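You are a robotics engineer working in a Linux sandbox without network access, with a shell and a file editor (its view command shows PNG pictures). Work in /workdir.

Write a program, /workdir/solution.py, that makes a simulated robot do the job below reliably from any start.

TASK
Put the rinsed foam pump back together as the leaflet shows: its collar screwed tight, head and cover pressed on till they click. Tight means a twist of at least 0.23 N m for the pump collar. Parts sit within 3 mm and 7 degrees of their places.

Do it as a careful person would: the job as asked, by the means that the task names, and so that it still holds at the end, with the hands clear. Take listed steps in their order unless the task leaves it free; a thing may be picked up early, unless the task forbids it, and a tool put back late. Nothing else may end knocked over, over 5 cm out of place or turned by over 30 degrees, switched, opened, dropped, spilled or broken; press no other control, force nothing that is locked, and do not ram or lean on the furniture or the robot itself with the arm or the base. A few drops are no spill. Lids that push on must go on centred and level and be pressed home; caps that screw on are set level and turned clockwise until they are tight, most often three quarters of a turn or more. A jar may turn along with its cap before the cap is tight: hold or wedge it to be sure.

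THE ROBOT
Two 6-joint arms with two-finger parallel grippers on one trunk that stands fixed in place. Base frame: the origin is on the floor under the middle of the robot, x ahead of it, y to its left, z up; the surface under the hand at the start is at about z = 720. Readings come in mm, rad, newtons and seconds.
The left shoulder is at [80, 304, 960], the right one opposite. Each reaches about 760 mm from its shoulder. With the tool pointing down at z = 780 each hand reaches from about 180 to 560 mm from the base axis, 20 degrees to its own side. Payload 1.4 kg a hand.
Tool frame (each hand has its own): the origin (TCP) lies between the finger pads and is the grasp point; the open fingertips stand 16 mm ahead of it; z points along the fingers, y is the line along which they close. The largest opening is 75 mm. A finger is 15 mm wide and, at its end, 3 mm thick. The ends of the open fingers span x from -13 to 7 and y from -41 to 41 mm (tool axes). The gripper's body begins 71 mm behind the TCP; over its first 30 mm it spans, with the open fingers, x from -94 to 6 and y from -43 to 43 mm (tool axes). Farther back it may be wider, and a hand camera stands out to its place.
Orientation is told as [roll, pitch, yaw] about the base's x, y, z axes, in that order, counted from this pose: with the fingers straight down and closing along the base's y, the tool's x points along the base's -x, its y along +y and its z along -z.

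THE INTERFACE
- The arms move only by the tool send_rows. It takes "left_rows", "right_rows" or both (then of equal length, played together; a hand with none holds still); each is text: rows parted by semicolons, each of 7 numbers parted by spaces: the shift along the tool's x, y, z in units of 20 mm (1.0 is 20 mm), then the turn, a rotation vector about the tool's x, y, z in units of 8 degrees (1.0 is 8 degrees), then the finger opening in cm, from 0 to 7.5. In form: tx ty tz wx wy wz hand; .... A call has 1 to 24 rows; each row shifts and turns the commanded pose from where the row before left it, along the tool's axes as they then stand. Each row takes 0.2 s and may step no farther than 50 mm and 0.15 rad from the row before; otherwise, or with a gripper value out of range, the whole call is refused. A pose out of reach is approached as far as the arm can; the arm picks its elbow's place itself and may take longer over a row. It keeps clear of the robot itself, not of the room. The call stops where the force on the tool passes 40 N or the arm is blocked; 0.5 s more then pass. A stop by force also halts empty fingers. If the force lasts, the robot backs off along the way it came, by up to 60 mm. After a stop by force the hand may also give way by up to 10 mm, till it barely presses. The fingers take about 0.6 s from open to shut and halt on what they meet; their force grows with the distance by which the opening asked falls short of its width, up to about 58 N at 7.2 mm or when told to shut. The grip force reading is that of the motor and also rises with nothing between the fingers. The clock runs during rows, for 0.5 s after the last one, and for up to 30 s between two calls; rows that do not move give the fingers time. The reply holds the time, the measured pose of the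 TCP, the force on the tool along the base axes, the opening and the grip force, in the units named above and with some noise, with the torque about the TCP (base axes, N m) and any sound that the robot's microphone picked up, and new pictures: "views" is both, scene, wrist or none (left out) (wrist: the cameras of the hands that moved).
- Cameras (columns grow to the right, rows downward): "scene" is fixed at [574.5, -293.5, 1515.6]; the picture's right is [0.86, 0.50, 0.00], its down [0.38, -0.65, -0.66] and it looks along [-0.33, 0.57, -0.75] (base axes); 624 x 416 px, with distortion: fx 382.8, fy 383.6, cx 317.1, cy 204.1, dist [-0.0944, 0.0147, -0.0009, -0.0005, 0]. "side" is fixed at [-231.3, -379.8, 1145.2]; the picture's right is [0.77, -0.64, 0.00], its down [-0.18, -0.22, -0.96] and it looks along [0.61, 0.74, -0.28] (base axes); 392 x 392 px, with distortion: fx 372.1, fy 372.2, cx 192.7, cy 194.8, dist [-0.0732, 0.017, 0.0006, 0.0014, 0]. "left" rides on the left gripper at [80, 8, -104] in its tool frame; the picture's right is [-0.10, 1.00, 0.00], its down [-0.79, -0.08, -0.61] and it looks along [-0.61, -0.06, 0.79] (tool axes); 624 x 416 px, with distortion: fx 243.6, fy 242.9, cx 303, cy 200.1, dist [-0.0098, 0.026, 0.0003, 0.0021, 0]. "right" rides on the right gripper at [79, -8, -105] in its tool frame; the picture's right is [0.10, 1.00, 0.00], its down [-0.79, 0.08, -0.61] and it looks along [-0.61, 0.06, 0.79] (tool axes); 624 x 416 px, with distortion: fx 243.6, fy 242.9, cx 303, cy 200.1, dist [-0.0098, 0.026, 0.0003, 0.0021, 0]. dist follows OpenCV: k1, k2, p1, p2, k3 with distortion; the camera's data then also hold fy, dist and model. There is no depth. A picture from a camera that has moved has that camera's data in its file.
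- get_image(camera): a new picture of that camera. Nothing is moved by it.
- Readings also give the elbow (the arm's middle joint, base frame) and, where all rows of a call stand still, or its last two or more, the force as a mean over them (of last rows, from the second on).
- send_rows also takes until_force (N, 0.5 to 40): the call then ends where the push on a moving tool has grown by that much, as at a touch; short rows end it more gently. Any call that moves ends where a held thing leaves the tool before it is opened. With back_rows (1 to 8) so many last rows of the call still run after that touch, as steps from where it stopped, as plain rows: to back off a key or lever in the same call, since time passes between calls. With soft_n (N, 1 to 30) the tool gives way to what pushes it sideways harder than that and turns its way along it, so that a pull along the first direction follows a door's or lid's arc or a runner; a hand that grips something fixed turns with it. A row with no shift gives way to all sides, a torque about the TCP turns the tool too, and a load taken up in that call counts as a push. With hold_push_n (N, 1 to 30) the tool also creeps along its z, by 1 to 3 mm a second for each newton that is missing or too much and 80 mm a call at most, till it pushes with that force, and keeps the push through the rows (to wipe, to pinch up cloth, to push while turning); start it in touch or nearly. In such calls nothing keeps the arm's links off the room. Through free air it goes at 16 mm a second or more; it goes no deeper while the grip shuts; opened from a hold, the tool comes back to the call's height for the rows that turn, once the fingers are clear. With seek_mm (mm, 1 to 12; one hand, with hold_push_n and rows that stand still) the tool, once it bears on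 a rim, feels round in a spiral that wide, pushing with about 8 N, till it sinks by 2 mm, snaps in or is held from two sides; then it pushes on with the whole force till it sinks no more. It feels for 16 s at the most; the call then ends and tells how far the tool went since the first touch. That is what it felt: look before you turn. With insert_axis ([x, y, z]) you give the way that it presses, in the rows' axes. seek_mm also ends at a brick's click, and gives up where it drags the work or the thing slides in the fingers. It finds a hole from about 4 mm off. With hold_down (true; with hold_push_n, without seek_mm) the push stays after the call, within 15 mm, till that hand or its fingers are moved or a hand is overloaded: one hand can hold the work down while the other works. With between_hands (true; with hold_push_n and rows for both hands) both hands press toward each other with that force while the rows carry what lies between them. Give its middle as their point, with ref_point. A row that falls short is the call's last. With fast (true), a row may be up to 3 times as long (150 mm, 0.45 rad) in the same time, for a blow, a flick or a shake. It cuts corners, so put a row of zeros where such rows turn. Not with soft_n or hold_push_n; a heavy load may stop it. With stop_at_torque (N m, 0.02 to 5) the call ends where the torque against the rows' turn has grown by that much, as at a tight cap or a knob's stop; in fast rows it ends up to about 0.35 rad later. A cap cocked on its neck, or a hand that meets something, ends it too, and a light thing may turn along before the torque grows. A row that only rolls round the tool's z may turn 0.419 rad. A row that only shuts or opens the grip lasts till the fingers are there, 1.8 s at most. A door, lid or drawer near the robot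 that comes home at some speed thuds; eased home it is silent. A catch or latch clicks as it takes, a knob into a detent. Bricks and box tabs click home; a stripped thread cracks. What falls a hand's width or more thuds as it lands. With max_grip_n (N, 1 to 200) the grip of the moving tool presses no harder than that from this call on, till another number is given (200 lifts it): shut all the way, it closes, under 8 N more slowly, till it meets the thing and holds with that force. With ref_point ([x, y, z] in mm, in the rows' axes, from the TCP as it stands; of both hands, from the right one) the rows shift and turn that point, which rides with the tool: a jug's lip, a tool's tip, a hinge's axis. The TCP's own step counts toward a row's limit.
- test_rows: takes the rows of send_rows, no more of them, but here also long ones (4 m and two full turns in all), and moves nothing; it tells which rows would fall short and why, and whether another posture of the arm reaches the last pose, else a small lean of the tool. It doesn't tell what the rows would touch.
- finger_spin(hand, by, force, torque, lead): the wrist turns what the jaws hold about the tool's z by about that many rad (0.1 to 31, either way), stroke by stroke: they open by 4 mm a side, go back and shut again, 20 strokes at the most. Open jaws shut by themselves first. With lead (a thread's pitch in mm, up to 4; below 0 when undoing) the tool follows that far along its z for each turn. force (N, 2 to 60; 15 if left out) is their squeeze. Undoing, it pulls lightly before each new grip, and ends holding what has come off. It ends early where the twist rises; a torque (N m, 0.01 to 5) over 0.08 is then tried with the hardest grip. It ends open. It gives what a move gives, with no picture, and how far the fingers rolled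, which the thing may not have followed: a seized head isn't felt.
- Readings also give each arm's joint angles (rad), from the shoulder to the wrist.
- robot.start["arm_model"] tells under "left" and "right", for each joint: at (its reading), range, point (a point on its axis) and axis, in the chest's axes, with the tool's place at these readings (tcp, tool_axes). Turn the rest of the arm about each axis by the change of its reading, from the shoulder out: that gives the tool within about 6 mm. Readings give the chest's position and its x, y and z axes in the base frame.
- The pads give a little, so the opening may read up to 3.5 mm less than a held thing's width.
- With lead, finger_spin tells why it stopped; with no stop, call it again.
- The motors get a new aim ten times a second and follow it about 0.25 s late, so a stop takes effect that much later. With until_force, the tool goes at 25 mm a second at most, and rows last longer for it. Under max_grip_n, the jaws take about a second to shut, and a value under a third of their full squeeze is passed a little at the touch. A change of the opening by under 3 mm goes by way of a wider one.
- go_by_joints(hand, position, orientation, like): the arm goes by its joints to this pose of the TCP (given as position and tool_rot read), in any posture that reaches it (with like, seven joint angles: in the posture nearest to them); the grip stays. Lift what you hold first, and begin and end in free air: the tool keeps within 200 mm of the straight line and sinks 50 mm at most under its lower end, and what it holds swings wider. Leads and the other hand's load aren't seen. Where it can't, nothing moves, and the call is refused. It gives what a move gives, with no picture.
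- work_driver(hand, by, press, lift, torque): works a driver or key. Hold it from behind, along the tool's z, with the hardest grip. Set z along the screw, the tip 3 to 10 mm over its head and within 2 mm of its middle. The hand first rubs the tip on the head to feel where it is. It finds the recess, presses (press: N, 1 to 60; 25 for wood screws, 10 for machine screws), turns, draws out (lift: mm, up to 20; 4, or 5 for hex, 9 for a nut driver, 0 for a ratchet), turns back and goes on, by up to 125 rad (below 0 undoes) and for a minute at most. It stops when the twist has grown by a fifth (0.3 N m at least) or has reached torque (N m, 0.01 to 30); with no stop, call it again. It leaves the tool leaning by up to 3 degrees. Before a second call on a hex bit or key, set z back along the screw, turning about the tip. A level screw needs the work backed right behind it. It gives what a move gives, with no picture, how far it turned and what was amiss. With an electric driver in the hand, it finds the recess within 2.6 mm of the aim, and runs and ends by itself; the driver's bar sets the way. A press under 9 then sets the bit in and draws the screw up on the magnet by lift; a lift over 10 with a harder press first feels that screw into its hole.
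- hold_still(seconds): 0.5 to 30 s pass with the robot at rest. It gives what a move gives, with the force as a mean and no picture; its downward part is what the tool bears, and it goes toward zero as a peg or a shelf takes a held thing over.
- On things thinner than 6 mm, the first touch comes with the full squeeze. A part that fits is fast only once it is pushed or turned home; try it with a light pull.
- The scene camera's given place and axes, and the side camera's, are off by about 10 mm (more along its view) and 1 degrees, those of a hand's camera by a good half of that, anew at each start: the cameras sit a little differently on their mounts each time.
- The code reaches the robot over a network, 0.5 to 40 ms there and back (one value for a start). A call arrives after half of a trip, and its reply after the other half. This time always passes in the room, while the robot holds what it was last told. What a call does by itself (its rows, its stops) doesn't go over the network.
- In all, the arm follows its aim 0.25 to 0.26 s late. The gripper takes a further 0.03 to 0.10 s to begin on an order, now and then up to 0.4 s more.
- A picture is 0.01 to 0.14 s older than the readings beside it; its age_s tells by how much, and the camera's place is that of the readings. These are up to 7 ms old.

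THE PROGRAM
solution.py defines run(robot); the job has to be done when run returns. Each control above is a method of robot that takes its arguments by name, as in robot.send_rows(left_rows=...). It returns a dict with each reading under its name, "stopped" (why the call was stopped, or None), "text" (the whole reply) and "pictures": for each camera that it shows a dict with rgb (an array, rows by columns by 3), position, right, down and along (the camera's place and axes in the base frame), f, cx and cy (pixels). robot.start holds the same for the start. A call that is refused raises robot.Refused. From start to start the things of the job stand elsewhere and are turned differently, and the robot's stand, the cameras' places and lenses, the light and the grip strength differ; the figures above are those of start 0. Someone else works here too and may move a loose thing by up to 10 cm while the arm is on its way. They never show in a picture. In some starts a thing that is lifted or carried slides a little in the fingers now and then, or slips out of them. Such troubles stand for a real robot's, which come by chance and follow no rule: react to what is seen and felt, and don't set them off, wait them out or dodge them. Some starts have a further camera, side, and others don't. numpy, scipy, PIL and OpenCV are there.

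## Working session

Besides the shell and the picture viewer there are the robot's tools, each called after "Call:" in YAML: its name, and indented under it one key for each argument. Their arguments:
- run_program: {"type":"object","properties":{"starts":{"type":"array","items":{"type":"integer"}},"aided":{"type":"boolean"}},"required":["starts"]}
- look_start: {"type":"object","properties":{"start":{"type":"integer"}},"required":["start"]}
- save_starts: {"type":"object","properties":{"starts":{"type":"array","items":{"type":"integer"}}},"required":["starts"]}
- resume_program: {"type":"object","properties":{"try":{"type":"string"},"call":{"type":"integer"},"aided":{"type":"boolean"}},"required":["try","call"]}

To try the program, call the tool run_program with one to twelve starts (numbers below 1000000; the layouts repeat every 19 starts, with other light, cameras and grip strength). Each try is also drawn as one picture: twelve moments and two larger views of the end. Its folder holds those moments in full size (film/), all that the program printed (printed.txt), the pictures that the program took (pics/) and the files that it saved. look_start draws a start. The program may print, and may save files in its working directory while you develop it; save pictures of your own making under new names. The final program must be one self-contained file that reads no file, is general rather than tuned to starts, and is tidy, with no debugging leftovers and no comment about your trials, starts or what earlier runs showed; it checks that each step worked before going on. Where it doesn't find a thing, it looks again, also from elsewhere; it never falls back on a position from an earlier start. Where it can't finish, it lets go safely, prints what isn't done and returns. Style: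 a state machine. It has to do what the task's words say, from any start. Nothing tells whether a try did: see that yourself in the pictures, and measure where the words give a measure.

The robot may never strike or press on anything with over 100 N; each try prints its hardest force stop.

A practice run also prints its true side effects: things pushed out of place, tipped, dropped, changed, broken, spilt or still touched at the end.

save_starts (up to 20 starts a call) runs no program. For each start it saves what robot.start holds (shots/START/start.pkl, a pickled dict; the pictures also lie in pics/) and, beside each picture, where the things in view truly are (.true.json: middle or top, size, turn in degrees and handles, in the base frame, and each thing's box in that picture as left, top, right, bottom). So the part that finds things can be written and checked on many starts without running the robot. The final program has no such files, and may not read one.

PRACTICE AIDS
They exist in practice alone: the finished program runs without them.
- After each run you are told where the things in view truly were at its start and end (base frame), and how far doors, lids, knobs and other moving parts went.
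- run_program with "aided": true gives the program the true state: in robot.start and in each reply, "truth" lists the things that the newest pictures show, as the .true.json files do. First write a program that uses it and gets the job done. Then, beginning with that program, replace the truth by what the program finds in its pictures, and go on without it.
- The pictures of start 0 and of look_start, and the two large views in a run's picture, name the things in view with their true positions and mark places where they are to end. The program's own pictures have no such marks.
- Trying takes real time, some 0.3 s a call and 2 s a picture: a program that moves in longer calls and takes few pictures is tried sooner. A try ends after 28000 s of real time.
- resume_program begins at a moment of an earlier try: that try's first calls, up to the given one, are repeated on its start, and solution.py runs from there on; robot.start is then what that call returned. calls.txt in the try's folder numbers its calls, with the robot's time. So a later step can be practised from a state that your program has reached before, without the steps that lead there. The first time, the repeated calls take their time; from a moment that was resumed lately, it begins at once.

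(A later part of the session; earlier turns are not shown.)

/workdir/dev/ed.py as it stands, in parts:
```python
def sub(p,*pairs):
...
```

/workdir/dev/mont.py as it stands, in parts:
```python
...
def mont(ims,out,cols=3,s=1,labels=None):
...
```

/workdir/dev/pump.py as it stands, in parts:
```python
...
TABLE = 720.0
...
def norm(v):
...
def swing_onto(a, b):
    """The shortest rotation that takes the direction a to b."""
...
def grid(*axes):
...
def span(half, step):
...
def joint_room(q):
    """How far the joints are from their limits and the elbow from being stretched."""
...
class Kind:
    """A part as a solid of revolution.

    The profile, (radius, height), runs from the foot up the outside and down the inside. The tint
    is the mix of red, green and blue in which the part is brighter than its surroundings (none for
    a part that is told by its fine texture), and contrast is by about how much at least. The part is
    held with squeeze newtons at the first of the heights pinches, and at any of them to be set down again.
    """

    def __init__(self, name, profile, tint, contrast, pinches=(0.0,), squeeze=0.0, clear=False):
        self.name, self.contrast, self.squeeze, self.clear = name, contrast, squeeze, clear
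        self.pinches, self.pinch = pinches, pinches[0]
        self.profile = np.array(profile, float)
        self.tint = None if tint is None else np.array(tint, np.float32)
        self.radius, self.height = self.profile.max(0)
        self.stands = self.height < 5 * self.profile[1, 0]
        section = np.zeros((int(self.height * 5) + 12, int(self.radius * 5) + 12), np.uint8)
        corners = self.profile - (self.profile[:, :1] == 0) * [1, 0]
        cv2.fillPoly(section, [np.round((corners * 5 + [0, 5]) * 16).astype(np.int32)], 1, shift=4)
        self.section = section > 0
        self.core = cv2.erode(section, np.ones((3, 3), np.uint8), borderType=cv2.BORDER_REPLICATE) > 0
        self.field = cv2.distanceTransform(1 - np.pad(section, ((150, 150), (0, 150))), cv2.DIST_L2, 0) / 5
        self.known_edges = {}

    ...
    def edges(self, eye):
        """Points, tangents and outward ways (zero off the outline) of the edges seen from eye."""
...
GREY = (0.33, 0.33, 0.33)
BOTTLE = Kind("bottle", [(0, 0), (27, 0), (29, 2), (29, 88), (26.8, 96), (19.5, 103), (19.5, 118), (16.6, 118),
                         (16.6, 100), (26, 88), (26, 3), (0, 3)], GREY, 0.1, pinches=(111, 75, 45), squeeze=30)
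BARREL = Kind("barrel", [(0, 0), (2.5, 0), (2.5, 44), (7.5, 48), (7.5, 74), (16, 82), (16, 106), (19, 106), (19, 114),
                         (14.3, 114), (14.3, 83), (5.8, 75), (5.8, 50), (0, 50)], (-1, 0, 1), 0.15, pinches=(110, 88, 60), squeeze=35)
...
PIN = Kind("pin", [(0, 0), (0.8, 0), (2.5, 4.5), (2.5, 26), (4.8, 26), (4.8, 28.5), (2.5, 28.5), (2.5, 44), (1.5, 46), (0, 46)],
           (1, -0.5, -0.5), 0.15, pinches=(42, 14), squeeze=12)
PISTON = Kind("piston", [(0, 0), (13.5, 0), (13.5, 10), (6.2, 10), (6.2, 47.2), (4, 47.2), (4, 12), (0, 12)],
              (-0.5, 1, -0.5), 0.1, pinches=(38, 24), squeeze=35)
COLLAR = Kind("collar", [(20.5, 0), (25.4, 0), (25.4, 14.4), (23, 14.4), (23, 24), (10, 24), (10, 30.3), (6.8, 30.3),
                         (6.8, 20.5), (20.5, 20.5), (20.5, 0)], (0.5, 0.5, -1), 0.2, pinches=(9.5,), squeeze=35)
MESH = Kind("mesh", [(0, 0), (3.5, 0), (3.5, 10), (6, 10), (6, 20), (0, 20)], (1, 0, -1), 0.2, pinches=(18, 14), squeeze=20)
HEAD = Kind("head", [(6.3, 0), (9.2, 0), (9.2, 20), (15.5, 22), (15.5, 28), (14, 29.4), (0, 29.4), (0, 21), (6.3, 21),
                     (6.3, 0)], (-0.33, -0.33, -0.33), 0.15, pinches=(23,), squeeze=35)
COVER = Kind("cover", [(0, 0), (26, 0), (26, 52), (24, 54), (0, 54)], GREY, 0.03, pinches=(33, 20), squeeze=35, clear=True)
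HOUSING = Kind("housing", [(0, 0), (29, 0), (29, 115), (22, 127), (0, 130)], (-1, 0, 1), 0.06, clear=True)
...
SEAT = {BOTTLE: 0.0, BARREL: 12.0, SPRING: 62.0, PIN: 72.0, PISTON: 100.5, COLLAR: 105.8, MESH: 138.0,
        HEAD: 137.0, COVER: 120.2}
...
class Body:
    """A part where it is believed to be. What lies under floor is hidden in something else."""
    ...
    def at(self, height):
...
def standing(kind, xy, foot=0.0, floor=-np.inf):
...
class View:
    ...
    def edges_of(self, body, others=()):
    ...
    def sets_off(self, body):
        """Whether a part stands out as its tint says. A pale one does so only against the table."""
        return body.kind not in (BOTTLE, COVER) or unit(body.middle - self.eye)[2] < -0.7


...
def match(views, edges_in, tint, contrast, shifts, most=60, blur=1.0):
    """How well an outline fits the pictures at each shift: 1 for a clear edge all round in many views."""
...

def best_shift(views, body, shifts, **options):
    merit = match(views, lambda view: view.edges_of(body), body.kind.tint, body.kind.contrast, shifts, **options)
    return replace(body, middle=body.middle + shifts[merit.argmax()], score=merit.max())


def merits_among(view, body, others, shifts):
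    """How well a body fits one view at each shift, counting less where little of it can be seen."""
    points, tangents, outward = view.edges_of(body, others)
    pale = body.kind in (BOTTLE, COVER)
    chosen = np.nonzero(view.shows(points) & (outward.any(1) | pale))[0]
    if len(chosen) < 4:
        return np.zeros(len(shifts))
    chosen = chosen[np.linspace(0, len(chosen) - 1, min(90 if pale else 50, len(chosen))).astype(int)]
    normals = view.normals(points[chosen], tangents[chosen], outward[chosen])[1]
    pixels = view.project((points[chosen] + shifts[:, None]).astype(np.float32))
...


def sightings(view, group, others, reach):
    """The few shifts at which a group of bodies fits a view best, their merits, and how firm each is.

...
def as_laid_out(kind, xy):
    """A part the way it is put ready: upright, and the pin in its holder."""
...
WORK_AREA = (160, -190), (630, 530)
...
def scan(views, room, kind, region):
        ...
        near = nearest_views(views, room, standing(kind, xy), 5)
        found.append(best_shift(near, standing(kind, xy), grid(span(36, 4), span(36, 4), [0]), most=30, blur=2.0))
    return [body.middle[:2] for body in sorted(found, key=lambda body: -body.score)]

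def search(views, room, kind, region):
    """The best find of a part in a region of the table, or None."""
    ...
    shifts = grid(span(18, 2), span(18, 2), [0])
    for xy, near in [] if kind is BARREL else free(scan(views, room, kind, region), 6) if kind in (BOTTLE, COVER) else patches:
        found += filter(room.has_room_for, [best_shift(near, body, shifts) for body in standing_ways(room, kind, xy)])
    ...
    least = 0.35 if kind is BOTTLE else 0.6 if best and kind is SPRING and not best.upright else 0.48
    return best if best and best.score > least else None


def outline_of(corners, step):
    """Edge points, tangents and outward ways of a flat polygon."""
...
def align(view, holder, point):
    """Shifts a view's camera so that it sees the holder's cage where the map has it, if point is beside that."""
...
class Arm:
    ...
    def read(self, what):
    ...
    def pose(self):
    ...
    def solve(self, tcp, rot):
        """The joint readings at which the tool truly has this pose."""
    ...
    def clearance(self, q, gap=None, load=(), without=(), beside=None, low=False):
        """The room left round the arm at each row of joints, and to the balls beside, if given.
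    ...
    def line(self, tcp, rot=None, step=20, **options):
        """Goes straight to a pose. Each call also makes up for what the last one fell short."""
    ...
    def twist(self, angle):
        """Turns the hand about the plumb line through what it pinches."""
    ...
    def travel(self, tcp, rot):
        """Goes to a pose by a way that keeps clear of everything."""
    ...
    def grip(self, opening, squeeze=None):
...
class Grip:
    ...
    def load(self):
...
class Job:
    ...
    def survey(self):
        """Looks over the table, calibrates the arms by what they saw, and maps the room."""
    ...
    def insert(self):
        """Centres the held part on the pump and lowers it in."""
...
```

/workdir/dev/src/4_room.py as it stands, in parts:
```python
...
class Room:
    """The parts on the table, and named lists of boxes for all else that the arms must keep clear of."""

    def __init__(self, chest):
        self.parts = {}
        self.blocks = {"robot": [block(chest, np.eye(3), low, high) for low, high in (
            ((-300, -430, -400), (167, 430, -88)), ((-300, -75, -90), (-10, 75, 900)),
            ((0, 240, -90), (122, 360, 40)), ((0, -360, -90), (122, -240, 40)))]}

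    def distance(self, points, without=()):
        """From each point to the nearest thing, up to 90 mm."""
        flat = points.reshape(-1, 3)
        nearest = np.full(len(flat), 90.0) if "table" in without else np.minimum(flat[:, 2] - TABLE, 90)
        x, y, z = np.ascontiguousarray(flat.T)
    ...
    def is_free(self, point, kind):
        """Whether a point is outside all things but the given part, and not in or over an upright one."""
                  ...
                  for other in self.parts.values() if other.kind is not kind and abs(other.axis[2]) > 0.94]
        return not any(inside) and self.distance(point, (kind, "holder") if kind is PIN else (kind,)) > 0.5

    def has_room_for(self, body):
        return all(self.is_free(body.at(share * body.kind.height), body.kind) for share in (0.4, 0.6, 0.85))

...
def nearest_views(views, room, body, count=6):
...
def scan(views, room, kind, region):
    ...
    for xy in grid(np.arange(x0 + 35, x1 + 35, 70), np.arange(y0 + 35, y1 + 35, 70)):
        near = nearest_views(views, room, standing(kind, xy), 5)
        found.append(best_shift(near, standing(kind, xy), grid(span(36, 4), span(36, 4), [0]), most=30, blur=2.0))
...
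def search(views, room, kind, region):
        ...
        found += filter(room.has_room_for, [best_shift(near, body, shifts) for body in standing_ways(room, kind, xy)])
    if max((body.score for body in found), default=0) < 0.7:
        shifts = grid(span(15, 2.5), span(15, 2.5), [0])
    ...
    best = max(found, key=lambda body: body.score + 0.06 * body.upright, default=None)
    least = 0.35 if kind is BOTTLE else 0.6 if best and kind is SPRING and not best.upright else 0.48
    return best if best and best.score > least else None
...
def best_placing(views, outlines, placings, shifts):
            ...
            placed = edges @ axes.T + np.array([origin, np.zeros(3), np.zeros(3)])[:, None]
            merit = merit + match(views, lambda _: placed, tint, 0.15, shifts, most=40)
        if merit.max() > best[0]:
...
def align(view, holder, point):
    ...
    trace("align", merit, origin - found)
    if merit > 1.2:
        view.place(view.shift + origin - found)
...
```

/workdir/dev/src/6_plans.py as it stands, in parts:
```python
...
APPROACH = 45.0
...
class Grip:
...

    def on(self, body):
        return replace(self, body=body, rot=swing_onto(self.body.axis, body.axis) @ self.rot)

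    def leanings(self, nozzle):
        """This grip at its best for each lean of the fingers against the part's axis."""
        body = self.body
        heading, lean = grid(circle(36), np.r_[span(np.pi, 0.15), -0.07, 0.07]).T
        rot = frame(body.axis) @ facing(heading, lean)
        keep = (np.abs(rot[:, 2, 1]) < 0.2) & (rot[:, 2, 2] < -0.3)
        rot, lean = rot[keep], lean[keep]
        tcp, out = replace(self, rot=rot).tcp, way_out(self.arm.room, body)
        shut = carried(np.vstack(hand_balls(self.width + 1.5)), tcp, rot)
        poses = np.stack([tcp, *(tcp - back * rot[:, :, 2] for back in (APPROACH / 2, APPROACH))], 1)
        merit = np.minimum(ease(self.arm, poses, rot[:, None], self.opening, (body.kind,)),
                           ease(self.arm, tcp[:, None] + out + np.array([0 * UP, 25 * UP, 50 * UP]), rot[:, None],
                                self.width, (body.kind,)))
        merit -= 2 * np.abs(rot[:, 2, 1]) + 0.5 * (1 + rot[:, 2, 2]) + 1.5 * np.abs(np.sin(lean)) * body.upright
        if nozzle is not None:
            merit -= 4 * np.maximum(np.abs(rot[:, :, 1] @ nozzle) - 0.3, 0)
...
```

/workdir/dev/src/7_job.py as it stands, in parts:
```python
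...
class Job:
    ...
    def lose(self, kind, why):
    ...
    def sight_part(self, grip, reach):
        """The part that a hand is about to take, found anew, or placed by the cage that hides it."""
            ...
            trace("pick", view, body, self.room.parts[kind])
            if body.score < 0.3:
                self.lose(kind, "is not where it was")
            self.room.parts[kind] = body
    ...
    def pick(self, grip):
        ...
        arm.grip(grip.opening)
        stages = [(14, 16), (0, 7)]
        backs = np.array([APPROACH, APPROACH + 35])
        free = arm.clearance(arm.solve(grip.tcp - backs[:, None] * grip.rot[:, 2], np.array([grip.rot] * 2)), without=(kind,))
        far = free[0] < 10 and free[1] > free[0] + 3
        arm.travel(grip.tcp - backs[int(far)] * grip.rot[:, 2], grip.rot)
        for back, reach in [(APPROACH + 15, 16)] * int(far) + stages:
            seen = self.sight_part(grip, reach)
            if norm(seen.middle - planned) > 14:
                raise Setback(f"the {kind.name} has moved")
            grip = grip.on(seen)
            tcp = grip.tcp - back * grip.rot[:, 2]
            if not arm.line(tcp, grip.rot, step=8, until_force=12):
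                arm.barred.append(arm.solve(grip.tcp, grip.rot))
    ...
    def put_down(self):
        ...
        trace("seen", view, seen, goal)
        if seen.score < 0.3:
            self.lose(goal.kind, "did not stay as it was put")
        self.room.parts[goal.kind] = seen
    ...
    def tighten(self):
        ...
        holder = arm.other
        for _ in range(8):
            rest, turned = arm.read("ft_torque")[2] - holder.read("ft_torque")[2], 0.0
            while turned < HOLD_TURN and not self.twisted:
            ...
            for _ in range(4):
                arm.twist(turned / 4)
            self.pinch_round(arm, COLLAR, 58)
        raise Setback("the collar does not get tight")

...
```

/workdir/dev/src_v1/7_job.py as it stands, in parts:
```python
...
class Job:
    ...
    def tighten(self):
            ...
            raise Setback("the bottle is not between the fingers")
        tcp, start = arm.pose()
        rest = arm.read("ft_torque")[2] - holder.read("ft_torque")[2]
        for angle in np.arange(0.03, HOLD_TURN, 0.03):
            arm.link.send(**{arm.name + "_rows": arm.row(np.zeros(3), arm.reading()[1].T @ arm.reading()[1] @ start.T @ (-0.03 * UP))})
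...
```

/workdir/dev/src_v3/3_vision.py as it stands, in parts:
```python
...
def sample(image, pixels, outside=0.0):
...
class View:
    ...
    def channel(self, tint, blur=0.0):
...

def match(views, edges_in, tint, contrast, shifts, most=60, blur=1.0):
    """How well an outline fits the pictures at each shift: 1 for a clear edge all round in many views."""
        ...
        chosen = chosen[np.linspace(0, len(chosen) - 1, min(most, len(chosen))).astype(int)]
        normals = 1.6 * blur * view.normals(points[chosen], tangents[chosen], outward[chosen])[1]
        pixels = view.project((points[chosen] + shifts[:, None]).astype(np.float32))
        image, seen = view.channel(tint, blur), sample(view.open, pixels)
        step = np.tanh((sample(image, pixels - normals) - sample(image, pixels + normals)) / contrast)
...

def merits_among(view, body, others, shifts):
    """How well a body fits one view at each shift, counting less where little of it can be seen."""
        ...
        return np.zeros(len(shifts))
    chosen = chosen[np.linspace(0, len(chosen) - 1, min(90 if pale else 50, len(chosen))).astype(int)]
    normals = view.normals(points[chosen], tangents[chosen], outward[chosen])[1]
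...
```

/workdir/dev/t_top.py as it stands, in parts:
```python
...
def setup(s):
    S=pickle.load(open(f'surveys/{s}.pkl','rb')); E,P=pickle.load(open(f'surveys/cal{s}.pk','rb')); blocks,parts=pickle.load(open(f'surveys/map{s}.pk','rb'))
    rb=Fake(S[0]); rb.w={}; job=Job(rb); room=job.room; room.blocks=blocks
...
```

```bash
cd /workdir/dev; cp -r src src_v4; cat > /tmp/e.py <<'EOF'
from ed import *
sub('2_parts.py',
('''    a part that is told by its fine texture), and contrast is by about how much at least. The part is
    held with squeeze newtons at the first of the heights pinches, and at any of them to be set down again.
''','''    a part that is told by its fine texture), and contrast is by about how much at least. A pale part
    is also told by the run of its faint edges. The part is held with squeeze newtons at the first of
    the heights pinches, and at any of them to be set down again.
'''),
('''        self.radius, self.height = self.profile.max(0)
''','''        self.pale = tint is GREY
        self.radius, self.height = self.profile.max(0)
'''))
sub('3_vision.py',
('return body.kind not in (BOTTLE, COVER) or unit','return not body.kind.pale or unit'),
('''    pale = body.kind in (BOTTLE, COVER)
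''','''    pale = body.kind.pale
'''),
('''def best_shift(views, body, shifts, **options):
    merit = match(views, lambda view: view.edges_of(body), body.kind.tint, body.kind.contrast, shifts, **options)
    return replace(body, middle=body.middle + shifts[merit.argmax()], score=merit.max())


''',''),
('''def sightings(view''','''def best_shift(views, body, shifts):
    """The body at the one of the shifts where it fits the views best, with its merit there as its score."""
    if body.kind.pale:
        merit = sum((merits_among(view, body, (), shifts) for view in views), 0 * shifts[:, 0]) / (len(views) + 0.1)
    else:
        merit = match(views, lambda view: view.edges_of(body), body.kind.tint, body.kind.contrast, shifts)
    return replace(body, middle=body.middle + shifts[merit.argmax()], score=merit.max())


def sightings(view'''))
sub('4_room.py',
(', grid(span(36, 4), span(36, 4), [0]), most=30, blur=2.0))',', grid(span(36, 3), span(36, 3), [0])))'),
('if kind in (BOTTLE, COVER) else patches','if kind.pale else patches'))
EOF
PYTHONPATH=. python3 /tmp/e.py; sh build.sh
cat > t_pale.py <<'EOF'
from cache import *; import time
np.set_printoptions(suppress=True,linewidth=220,precision=1)
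K={k.name:k for k in SEAT}
import re
src=open('/workdir/dev/pump.py').read(); f=src[src.index('def search('):src.index('def outline_of')].replace('best.score > least','True'); exec(f,pump.__dict__)
for s in map(int,sys.argv[1:]):
    arms,views,P,T=survey(s); room=arms[0].room; blocks,parts=pickle.load(open(f'surveys/map{s}.pk','rb')); room.blocks=blocks; o=''
    for k in (PIN,PISTON,COLLAR,MESH): room.parts[k]=as_laid_out(k,P[k.name])
    for kind in (BOTTLE,BARREL,HEAD,COVER):
        if not kind.pale: room.parts[kind]=Body(kind,*parts[kind.name]); continue
        t=time.time(); b=pump.search(views,room,kind,WORK_AREA); tr=T[kind.name][0]; t=time.time()-t
        room.parts[HOUSING]=standing(HOUSING,tr['c']); c=pump.search(views,room,kind,WORK_AREA); del room.parts[HOUSING]
        room.parts[kind]=b
        o+=' | %s %.2f e%.1f a%.0f t%.0f  false %.2f z%.1f %s'%(kind.name[:3],b.score,norm(b.middle-tr['c']),np.degrees(np.arccos(min(1,b.axis[2]))),t,c.score,c.axis[2],min(T,key=lambda n:min(norm((x['c']-c.middle)[:2]) for x in T[n])))
    print(s,o,flush=True)
EOF
time sh both.sh t_pale.py
```

```text
0  | bot 0.69 e3.6 a0 t18  false 0.25 z1.0 holder | cov 0.80 e5.0 a180 t15  false 0.26 z1.0 holder
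1  | bot 0.79 e2.6 a0 t13  false 0.18 z1.0 holder | cov 0.73 e1.1 a0 t10  false 0.40 z-0.1 pin
2  | bot 0.81 e3.7 a0 t17  false 0.18 z1.0 holder | cov 0.61 e1.5 a0 t13  false 0.31 z-0.2 pin
3  | bot 0.74 e2.4 a0 t9  false 0.22 z1.0 mesh | cov 0.74 e1.5 a0 t8  false 0.39 z-0.0 spring
4  | bot 0.67 e1.5 a0 t12  false 0.27 z1.0 holder | cov 0.74 e2.0 a0 t7  false 0.26 z0.0 mesh
5  | bot 0.79 e3.2 a0 t12  false 0.30 z-0.0 pin | cov 0.75 e0.9 a0 t7  false 0.17 z1.0 barrel
6  | bot 0.81 e3.1 a0 t9  false 0.26 z1.0 holder | cov 0.76 e1.3 a0 t7  false 0.27 z-0.1 pin
7  | bot 0.57 e2.5 a0 t11  false 0.27 z1.0 holder | cov 0.68 e1.1 a0 t13  false 0.27 z1.0 holder
8  | bot 0.57 e0.8 a0 t16  false 0.26 z1.0 holder | cov 0.66 e0.6 a0 t9  false 0.41 z0.1 spring
9  | bot 0.71 e0.6 a0 t11  false 0.31 z-0.1 pin | cov 0.68 e2.0 a0 t10  false 0.34 z0.0 pin
10  | bot 0.55 e3.8 a0 t19  false 0.23 z1.0 holder | cov 0.71 e2.6 a0 t16  false 0.37 z-0.0 collar
11  | bot 0.69 e1.8 a0 t18  false 0.23 z1.0 holder | cov 0.81 e1.6 a0 t11  false 0.35 z0.0 barrel
12  | bot 0.79 e5.8 a0 t11  false 0.30 z1.0 bottle | cov 0.80 e2.0 a0 t8  false 0.33 z0.0 mesh
13  | bot 0.71 e2.9 a0 t13  false 0.32 z-0.0 pin | cov 0.73 e3.1 a0 t12  false 0.35 z-0.0 pin
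14  | bot 0.67 e3.2 a0 t13  false 0.20 z1.0 spring | cov 0.62 e2.9 a0 t11  false 0.28 z-0.0 collar
15  | bot 0.57 e2.5 a0 t12  false 0.25 z1.0 holder | cov 0.82 e2.6 a180 t11  false 0.35 z0.1 spring
16  | bot 0.72 e1.6 a0 t8  false 0.30 z0.0 pin | cov 0.62 e0.7 a0 t10  false 0.26 z0.1 pin
17  | bot 0.68 e3.5 a0 t13  false 0.18 z1.0 holder | cov 0.77 e2.5 a180 t15  false 0.32 z1.0 holder
18  | bot 0.83 e2.2 a0 t7  false 0.33 z0.1 pin | cov 0.78 e2.3 a180 t7  false 0.38 z0.0 head
real	8m4.558s
user	14m14.230s
sys	0m3.018s
```

```bash
cd /workdir/dev; cat > /tmp/t.py <<'EOF'
import os; os.environ['OMP_NUM_THREADS']=os.environ['OPENBLAS_NUM_THREADS']='1'
import sys; sys.path.insert(0,'/workdir/dev')
from t_cage import *
ims=[];L=[]
for k in range(13,23):
    job,d=load('038_start14',k); v,=views(job,d); H=job.room.blocks['holder']; m,ax,h=H[4]; o=m-ax@[120,0,81]; align(v,H,m); a=job.arms[0]; tcp,rot=a.pose()
    T=d['T']; print(k,d['call'],'tcp(holder)',(tcp+v.shift-o)@ax,'lean %.2f yaw %.2f'%(np.arcsin(rot[:,2]@ax[:,0]),np.arcsin(rot[:,1]@-ax[:,0])),'gap',a.gap,*[(T[n]['centre'],T[n]['tilt'],T[n].get('yaw')) for n in ('spring','holder') if n in T],SPRING in job.room.parts and (job.room.parts[SPRING].middle-o)@ax)
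    ims.append(cv2.resize(cv2.cvtColor(v.raw,cv2.COLOR_RGB2BGR),None,fx=1,fy=1)); L.append(str(k))
mont(ims[2:8],'/tmp/m.png',3,1,L[2:8])
EOF
python3 /tmp/t.py; sed -n '160,163p' ../runs/038_start14/calls.txt | cut -c1-700
```

```text
13 151 tcp(holder) [173.3 -86.5  71.2] lean 0.34 yaw 0.37 gap 74.9 ([521.0, 381.0, 743.0], 0, -160.0) ([408.0, 371.0, 762.0], 0, -78.0) [157.4 -13.1   3.6]
14 155 tcp(holder) [206.5  -8.  108.2] lean 0.19 yaw -0.98 gap 74.9 ([521.0, 381.0, 743.0], 0, -160.0) ([408.0, 371.0, 762.0], 0, -78.0) [157.4 -13.1   3.6]
15 158 tcp(holder) [152.4 -12.7 122.6] lean 0.06 yaw -0.00 gap 31.8 ([521.0, 381.0, 743.0], 0, -160.0) ([408.0, 371.0, 762.0], 0, -78.0) [156.6 -12.8  23. ]
16 161 tcp(holder) [154.9 -13.4 107.7] lean 0.07 yaw -0.00 gap 31.8 ([521.0, 381.0, 743.0], 0, -160.0) ([408.0, 371.0, 762.0], 0, -78.0) [156.6 -12.8  23. ]
17 167 tcp(holder) [200.4 -74.  112.8] lean 0.48 yaw 0.63 gap 75.0 ([521.0, 382.0, 743.0], 0, -160.0) ([408.0, 371.0, 762.0], 0, -78.0) [156.6 -12.8  23. ]
18 171 tcp(holder) [154.6 -22.5 116.9] lean 0.04 yaw -1.48 gap 75.0 ([521.0, 382.0, 743.0], 0, -160.0) ([408.0, 371.0, 762.0], 0, -78.0) [156.6 -12.8  23. ]
19 174 tcp(holder) [154.   -9.8 121.3] lean 0.07 yaw -0.00 gap 31.7 ([521.0, 382.0, 743.0], 0, -160.0) ([408.0, 371.0, 762.0], 0, -78.0) [158.1  -5.4  17.9]
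20 179 tcp(holder) [155.8  -5.5 101.8] lean 0.07 yaw -0.00 gap 31.7 ([521.0, 382.0, 743.0], 0, -160.0) ([408.0, 371.0, 762.0], 0, -78.0) [158.1  -5.4  17.9]
21 183 tcp(holder) [159.9  -5.1  53. ] lean 0.07 yaw -0.00 gap 31.7 ([520.0, 382.0, 743.0], 0, -160.0) ([407.0, 371.0, 762.0], 0, -78.0) [158.1  -5.4  17.9]
22 191 tcp(holder) [188.7 -82.1 103.9] lean 0.62 yaw 0.11 gap 74.4 ([533.0, 421.0, 725.0], 90, -73.0) ([404.0, 371.0, 762.0], 0, -78.0) False
160 263.3 s send_rows
161 264.1 s send_rows
162 267.1 s send_rows
163 268.0 s send_rows
```

View /tmp/m.png

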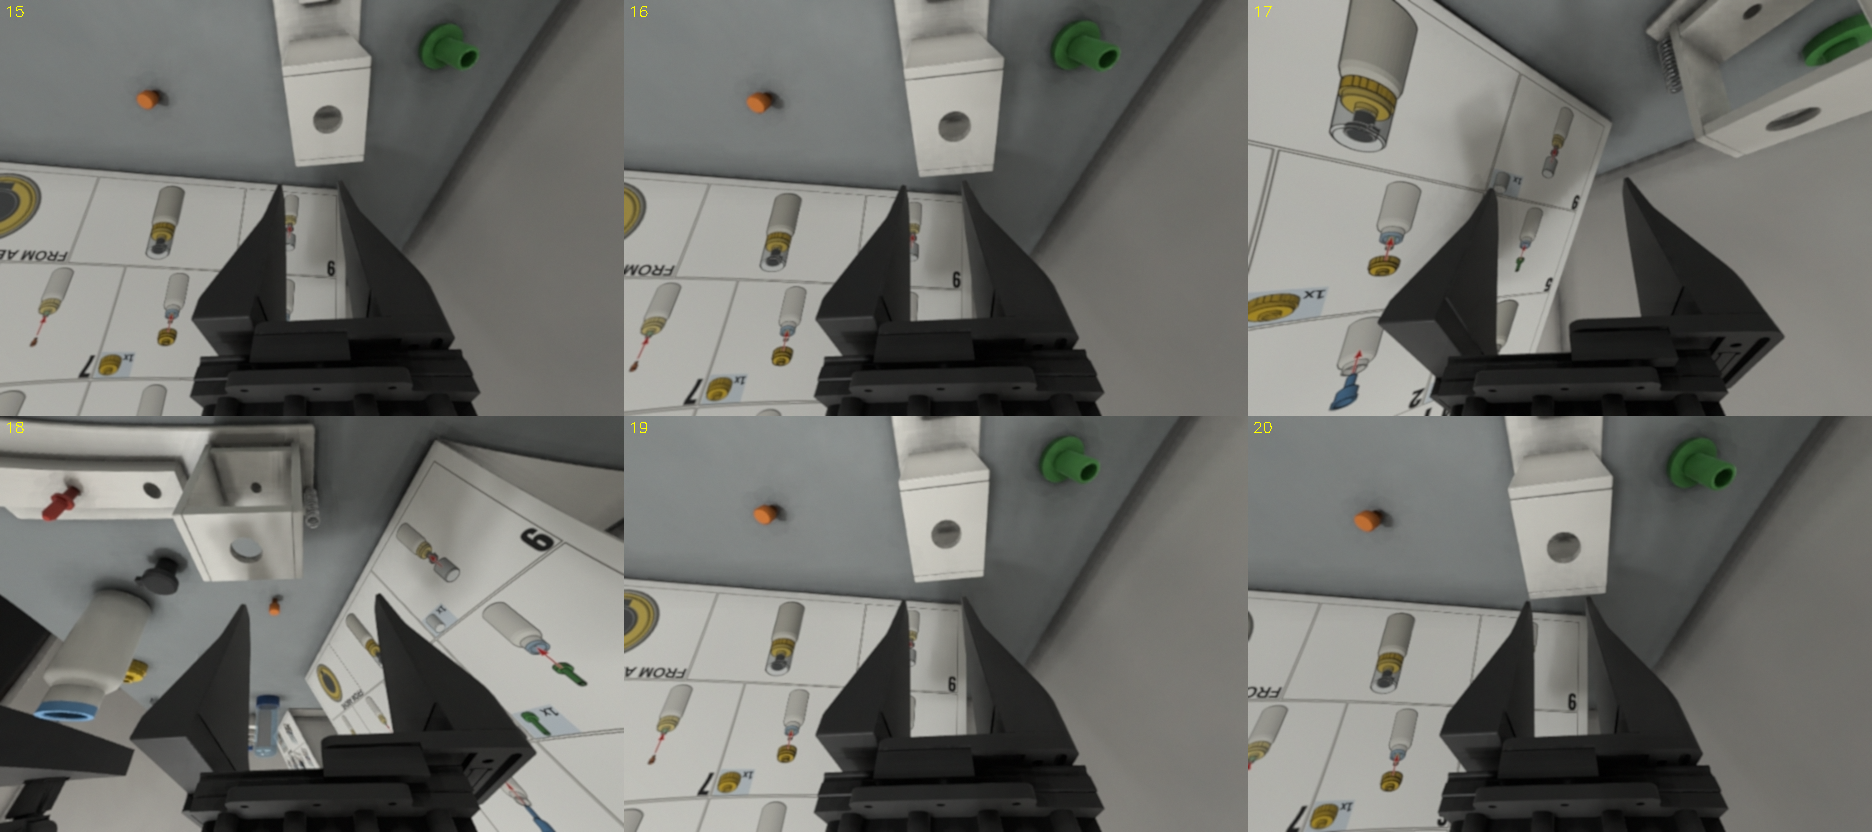

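```bash
cd /workdir/dev; cat > /tmp/e.py <<'EOF'
from ed import *
sub('3_vision.py',
('min(90 if pale else 50, len(chosen))','min(90 if pale and len(shifts) != SCAN_SHIFTS else 50, len(chosen))') if 0 else ('def merits_among(view, body, others, shifts):','def merits_among(view, body, others, shifts, most=90):'),
('min(90 if pale else 50, len(chosen))','min(most if pale else 50, len(chosen))'),
('def best_shift(views, body, shifts):','def best_shift(views, body, shifts, most=60):'),
('merits_among(view, body, (), shifts) for view in views)','merits_among(view, body, (), shifts, most) for view in views)'),
('body.kind.tint, body.kind.contrast, shifts)\n    return replace','body.kind.tint, body.kind.contrast, shifts, most)\n    return replace'),
('shifts, most=60, blur=1.0):','shifts, most):'),
('normals = 1.6 * blur * view.normals','normals = 1.6 * view.normals'),
('view.channel(tint, blur), sample(view.open, pixels)','view.channel(tint, 1.0), sample(view.open, pixels)'))
sub('4_room.py',
(', grid(span(36, 3), span(36, 3), [0])))',', grid(span(36, 3.6), span(36, 3.6), [0]), 36))'),
('near = nearest_views(views, room, standing(kind, xy), 5)','near = nearest_views(views, room, standing(kind, xy), 4)'),
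('''    """The parts on the table, and named lists of boxes for all else that the arms must keep clear of."""

    def __init__(self, chest):
        self.parts = {}
''','''    """The parts on the table, and named lists of boxes for all else that the arms must keep clear of.

    While a part is missing, the table counts as higher by clutter, the height of that part.
    """

    def __init__(self, chest):
        self.parts, self.clutter = {}, 0.0
'''),
('np.minimum(flat[:, 2] - TABLE, 90)','np.minimum(flat[:, 2] - TABLE - self.clutter, 90)'),
('self.distance(point, (kind, "holder") if kind is PIN else (kind,)) > 0.5','self.distance(point, (kind, "table", *["holder"] * (kind is PIN))) > 0.5'),
('''        return all(self.is_free(body.at(share''','''        if body.upright and body.kind is not PIN and self.distance(body.at(3.5), (body.kind, "table")) < 3:
            return False
        return all(self.is_free(body.at(share'''),
('''    if max((body.score for body in found), default=0) < 0.7:''','''    if max((body.score for body in found), default=0) < (0.55 if kind.pale else 0.7):'''),
('''    least = 0.35 if kind is BOTTLE else 0.6 if''','''    least = 0.4 if kind is BOTTLE else 0.6 if'''),
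('''    if merit > 1.2:''','''    if merit - (norm(origin - found) / 25) ** 2 > 0.95:'''),
('shifts, most=40)','shifts, 40)'))
sub('6_plans.py',
('''    def on(self, body):
        return replace(self, body=body, rot=swing_onto(self.body.axis, body.axis) @ self.rot)
''','''    def on(self, body):
        """This grip on the part where it is seen now, turned with it if the arm can follow."""
        turned = replace(self, body=body, rot=swing_onto(self.body.axis, body.axis) @ self.rot)
        return turned if joint_room(self.arm.solve(turned.tcp, turned.rot)) > 0.05 else replace(self, body=body)

    def approach(self):
        """Shifts along the tool's axes from this grip to where the hand stops to look, the farthest first.

        Beside something tall, the hand looks from farther up as well and comes down away from that.
        """
        sides, backs = np.array([0, -4, 4, -8, 8]), np.array([14, 30, APPROACH, 55, 65, APPROACH + 35])
        tcps = self.tcp + grid(sides, [0], -backs) @ self.rot.T
        free = self.arm.clearance(self.arm.solve(tcps, np.array([self.rot] * len(tcps))), without=(self.body.kind, "table"))
        free = free.reshape(len(sides), -1)
        far = free[0, 2] < 10 and free[0, -1] > free[0, 2] + 3
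        side = sides[np.minimum(free[:, :6 if far else 3].min(1), 7).argmax()]
        return grid([side], [0], [-APPROACH - 35, -APPROACH - 20, -14] if far else [-APPROACH, -14])
'''))
sub('7_job.py',
('''        stages = [(14, 16), (0, 7)]
        backs = np.array([APPROACH, APPROACH + 35])
        free = arm.clearance(arm.solve(grip.tcp - backs[:, None] * grip.rot[:, 2], np.array([grip.rot] * 2)), without=(kind,))
        far = free[0] < 10 and free[1] > free[0] + 3
        arm.travel(grip.tcp - backs[int(far)] * grip.rot[:, 2], grip.rot)
        for back, reach in [(APPROACH + 15, 16)] * int(far) + stages:
            seen = self.sight_part(grip, reach)
''','''        first, *stops = grip.approach()
        arm.travel(grip.tcp + grip.rot @ first, grip.rot)
        for stop in (*stops, np.zeros(3)):
            seen = self.sight_part(grip, 16 if stop.any() else 7)
'''),
('''            tcp = grip.tcp - back * grip.rot[:, 2]
''','''            tcp = grip.tcp + grip.rot @ stop
'''),
('''            if body.score < 0.3:
                self.lose(kind, "is not where it was")''','''            if body.score < (0.42 if kind.pale else 0.3):
                self.lose(kind, "is not where it was")'''),
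('''        if seen.score < 0.3:
            self.lose(goal.kind''','''        if seen.score < (0.42 if goal.kind.pale else 0.3):
            self.lose(goal.kind'''),
('''        for _ in range(8):
            rest, turned''','''        start = arm.pose()
        for _ in range(12):
            rest, turned'''),
('''                arm.twist(turned / 4)
            self.pinch_round''','''                arm.twist(turned / 4)
            arm.line(*start, step=8)
            self.pinch_round'''))
EOF
PYTHONPATH=. python3 /tmp/e.py; sh build.sh; grep -h "left the fingers\|held thing left\|not where it was\|has moved" ../runs/03[2-48]*/log.txt | sed 's/.*\] //' | sort | uniq -c;  grep -B3 "held thing left" ../runs/03[2-48]*/log.txt | cut -c1-170
```

```text
      1 setback: the barrel is not where it was
     15 setback: the bottle is not where it was
      1 setback: the collar is not where it was
      1 setback: the collar left the fingers
      4 setback: the cover has moved
      2 setback: the cover is not where it was
      1 setback: the mesh is not where it was
      1 setback: the piston is not where it was
      1 stopped in row 10 (left hand): the held thing left the tool; the commanded pose is now the measured one
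../runs/038_start6/log.txt-LIFT_PUMP mesh call400 real993 sim691
../runs/038_start6/log.txt-  049_seen_collar l d[1.3 1.7 0.1] s2.51 tilt0 T[14.4 -5.   0.1] 0
../runs/038_start6/log.txt-  gap 49.5 50.8
../runs/038_start6/log.txt:   [412] stopped in row 10 (left hand): the held thing left the tool; the commanded pose is now the measured one
```

```bash
cd /workdir; ls; cat solution.py; ls dev dev/src; wc -l dev/src/*; df -h /workdir | tail -1
```

```text
dev
pics
runs
shots
solution.py
start0
import sys; sys.path.insert(0,'/workdir/dev')
from devrun import run
dev:
E.pkl
__pycache__
arm.py
base.py
both.sh
build.sh
cache.py
crop.py
devrun.py
dumps.py
ed.py
errfit.py
errfit2.py
errs.pkl
errs.py
exp_hold.py
fing.pkl
fingers.py
logrobot.py
mont.py
ov.py
phys.py
pics.py
pump.py
reach.py
show.py
src
src_v1
src_v2
src_v3
src_v4
surveys
t1.py
t_al.py
t_body.py
t_body2.py
t_cage.py
t_cmp.py
t_dry.py
t_fine.py
t_fine2.py
t_fine3.py
t_grip.py
t_hold.py
t_look.py
t_mem.py
t_ortho.py
t_pale.py
t_pick.py
t_plan.py
t_scene.py
t_spr.py
t_survey.py
t_top.py
truth.py
vis.py

dev/src:
1_geometry.py
2_parts.py
3_vision.py
4_room.py
5_arm.py
6_plans.py
7_job.py
   190 dev/src/1_geometry.py
   166 dev/src/2_parts.py
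   397 dev/src/3_vision.py
   259 dev/src/4_room.py
   242 dev/src/5_arm.py
   288 dev/src/6_plans.py
   782 dev/src/7_job.py
  2324 total
/dev/vda        252G  4.3G   77G   6% /
```

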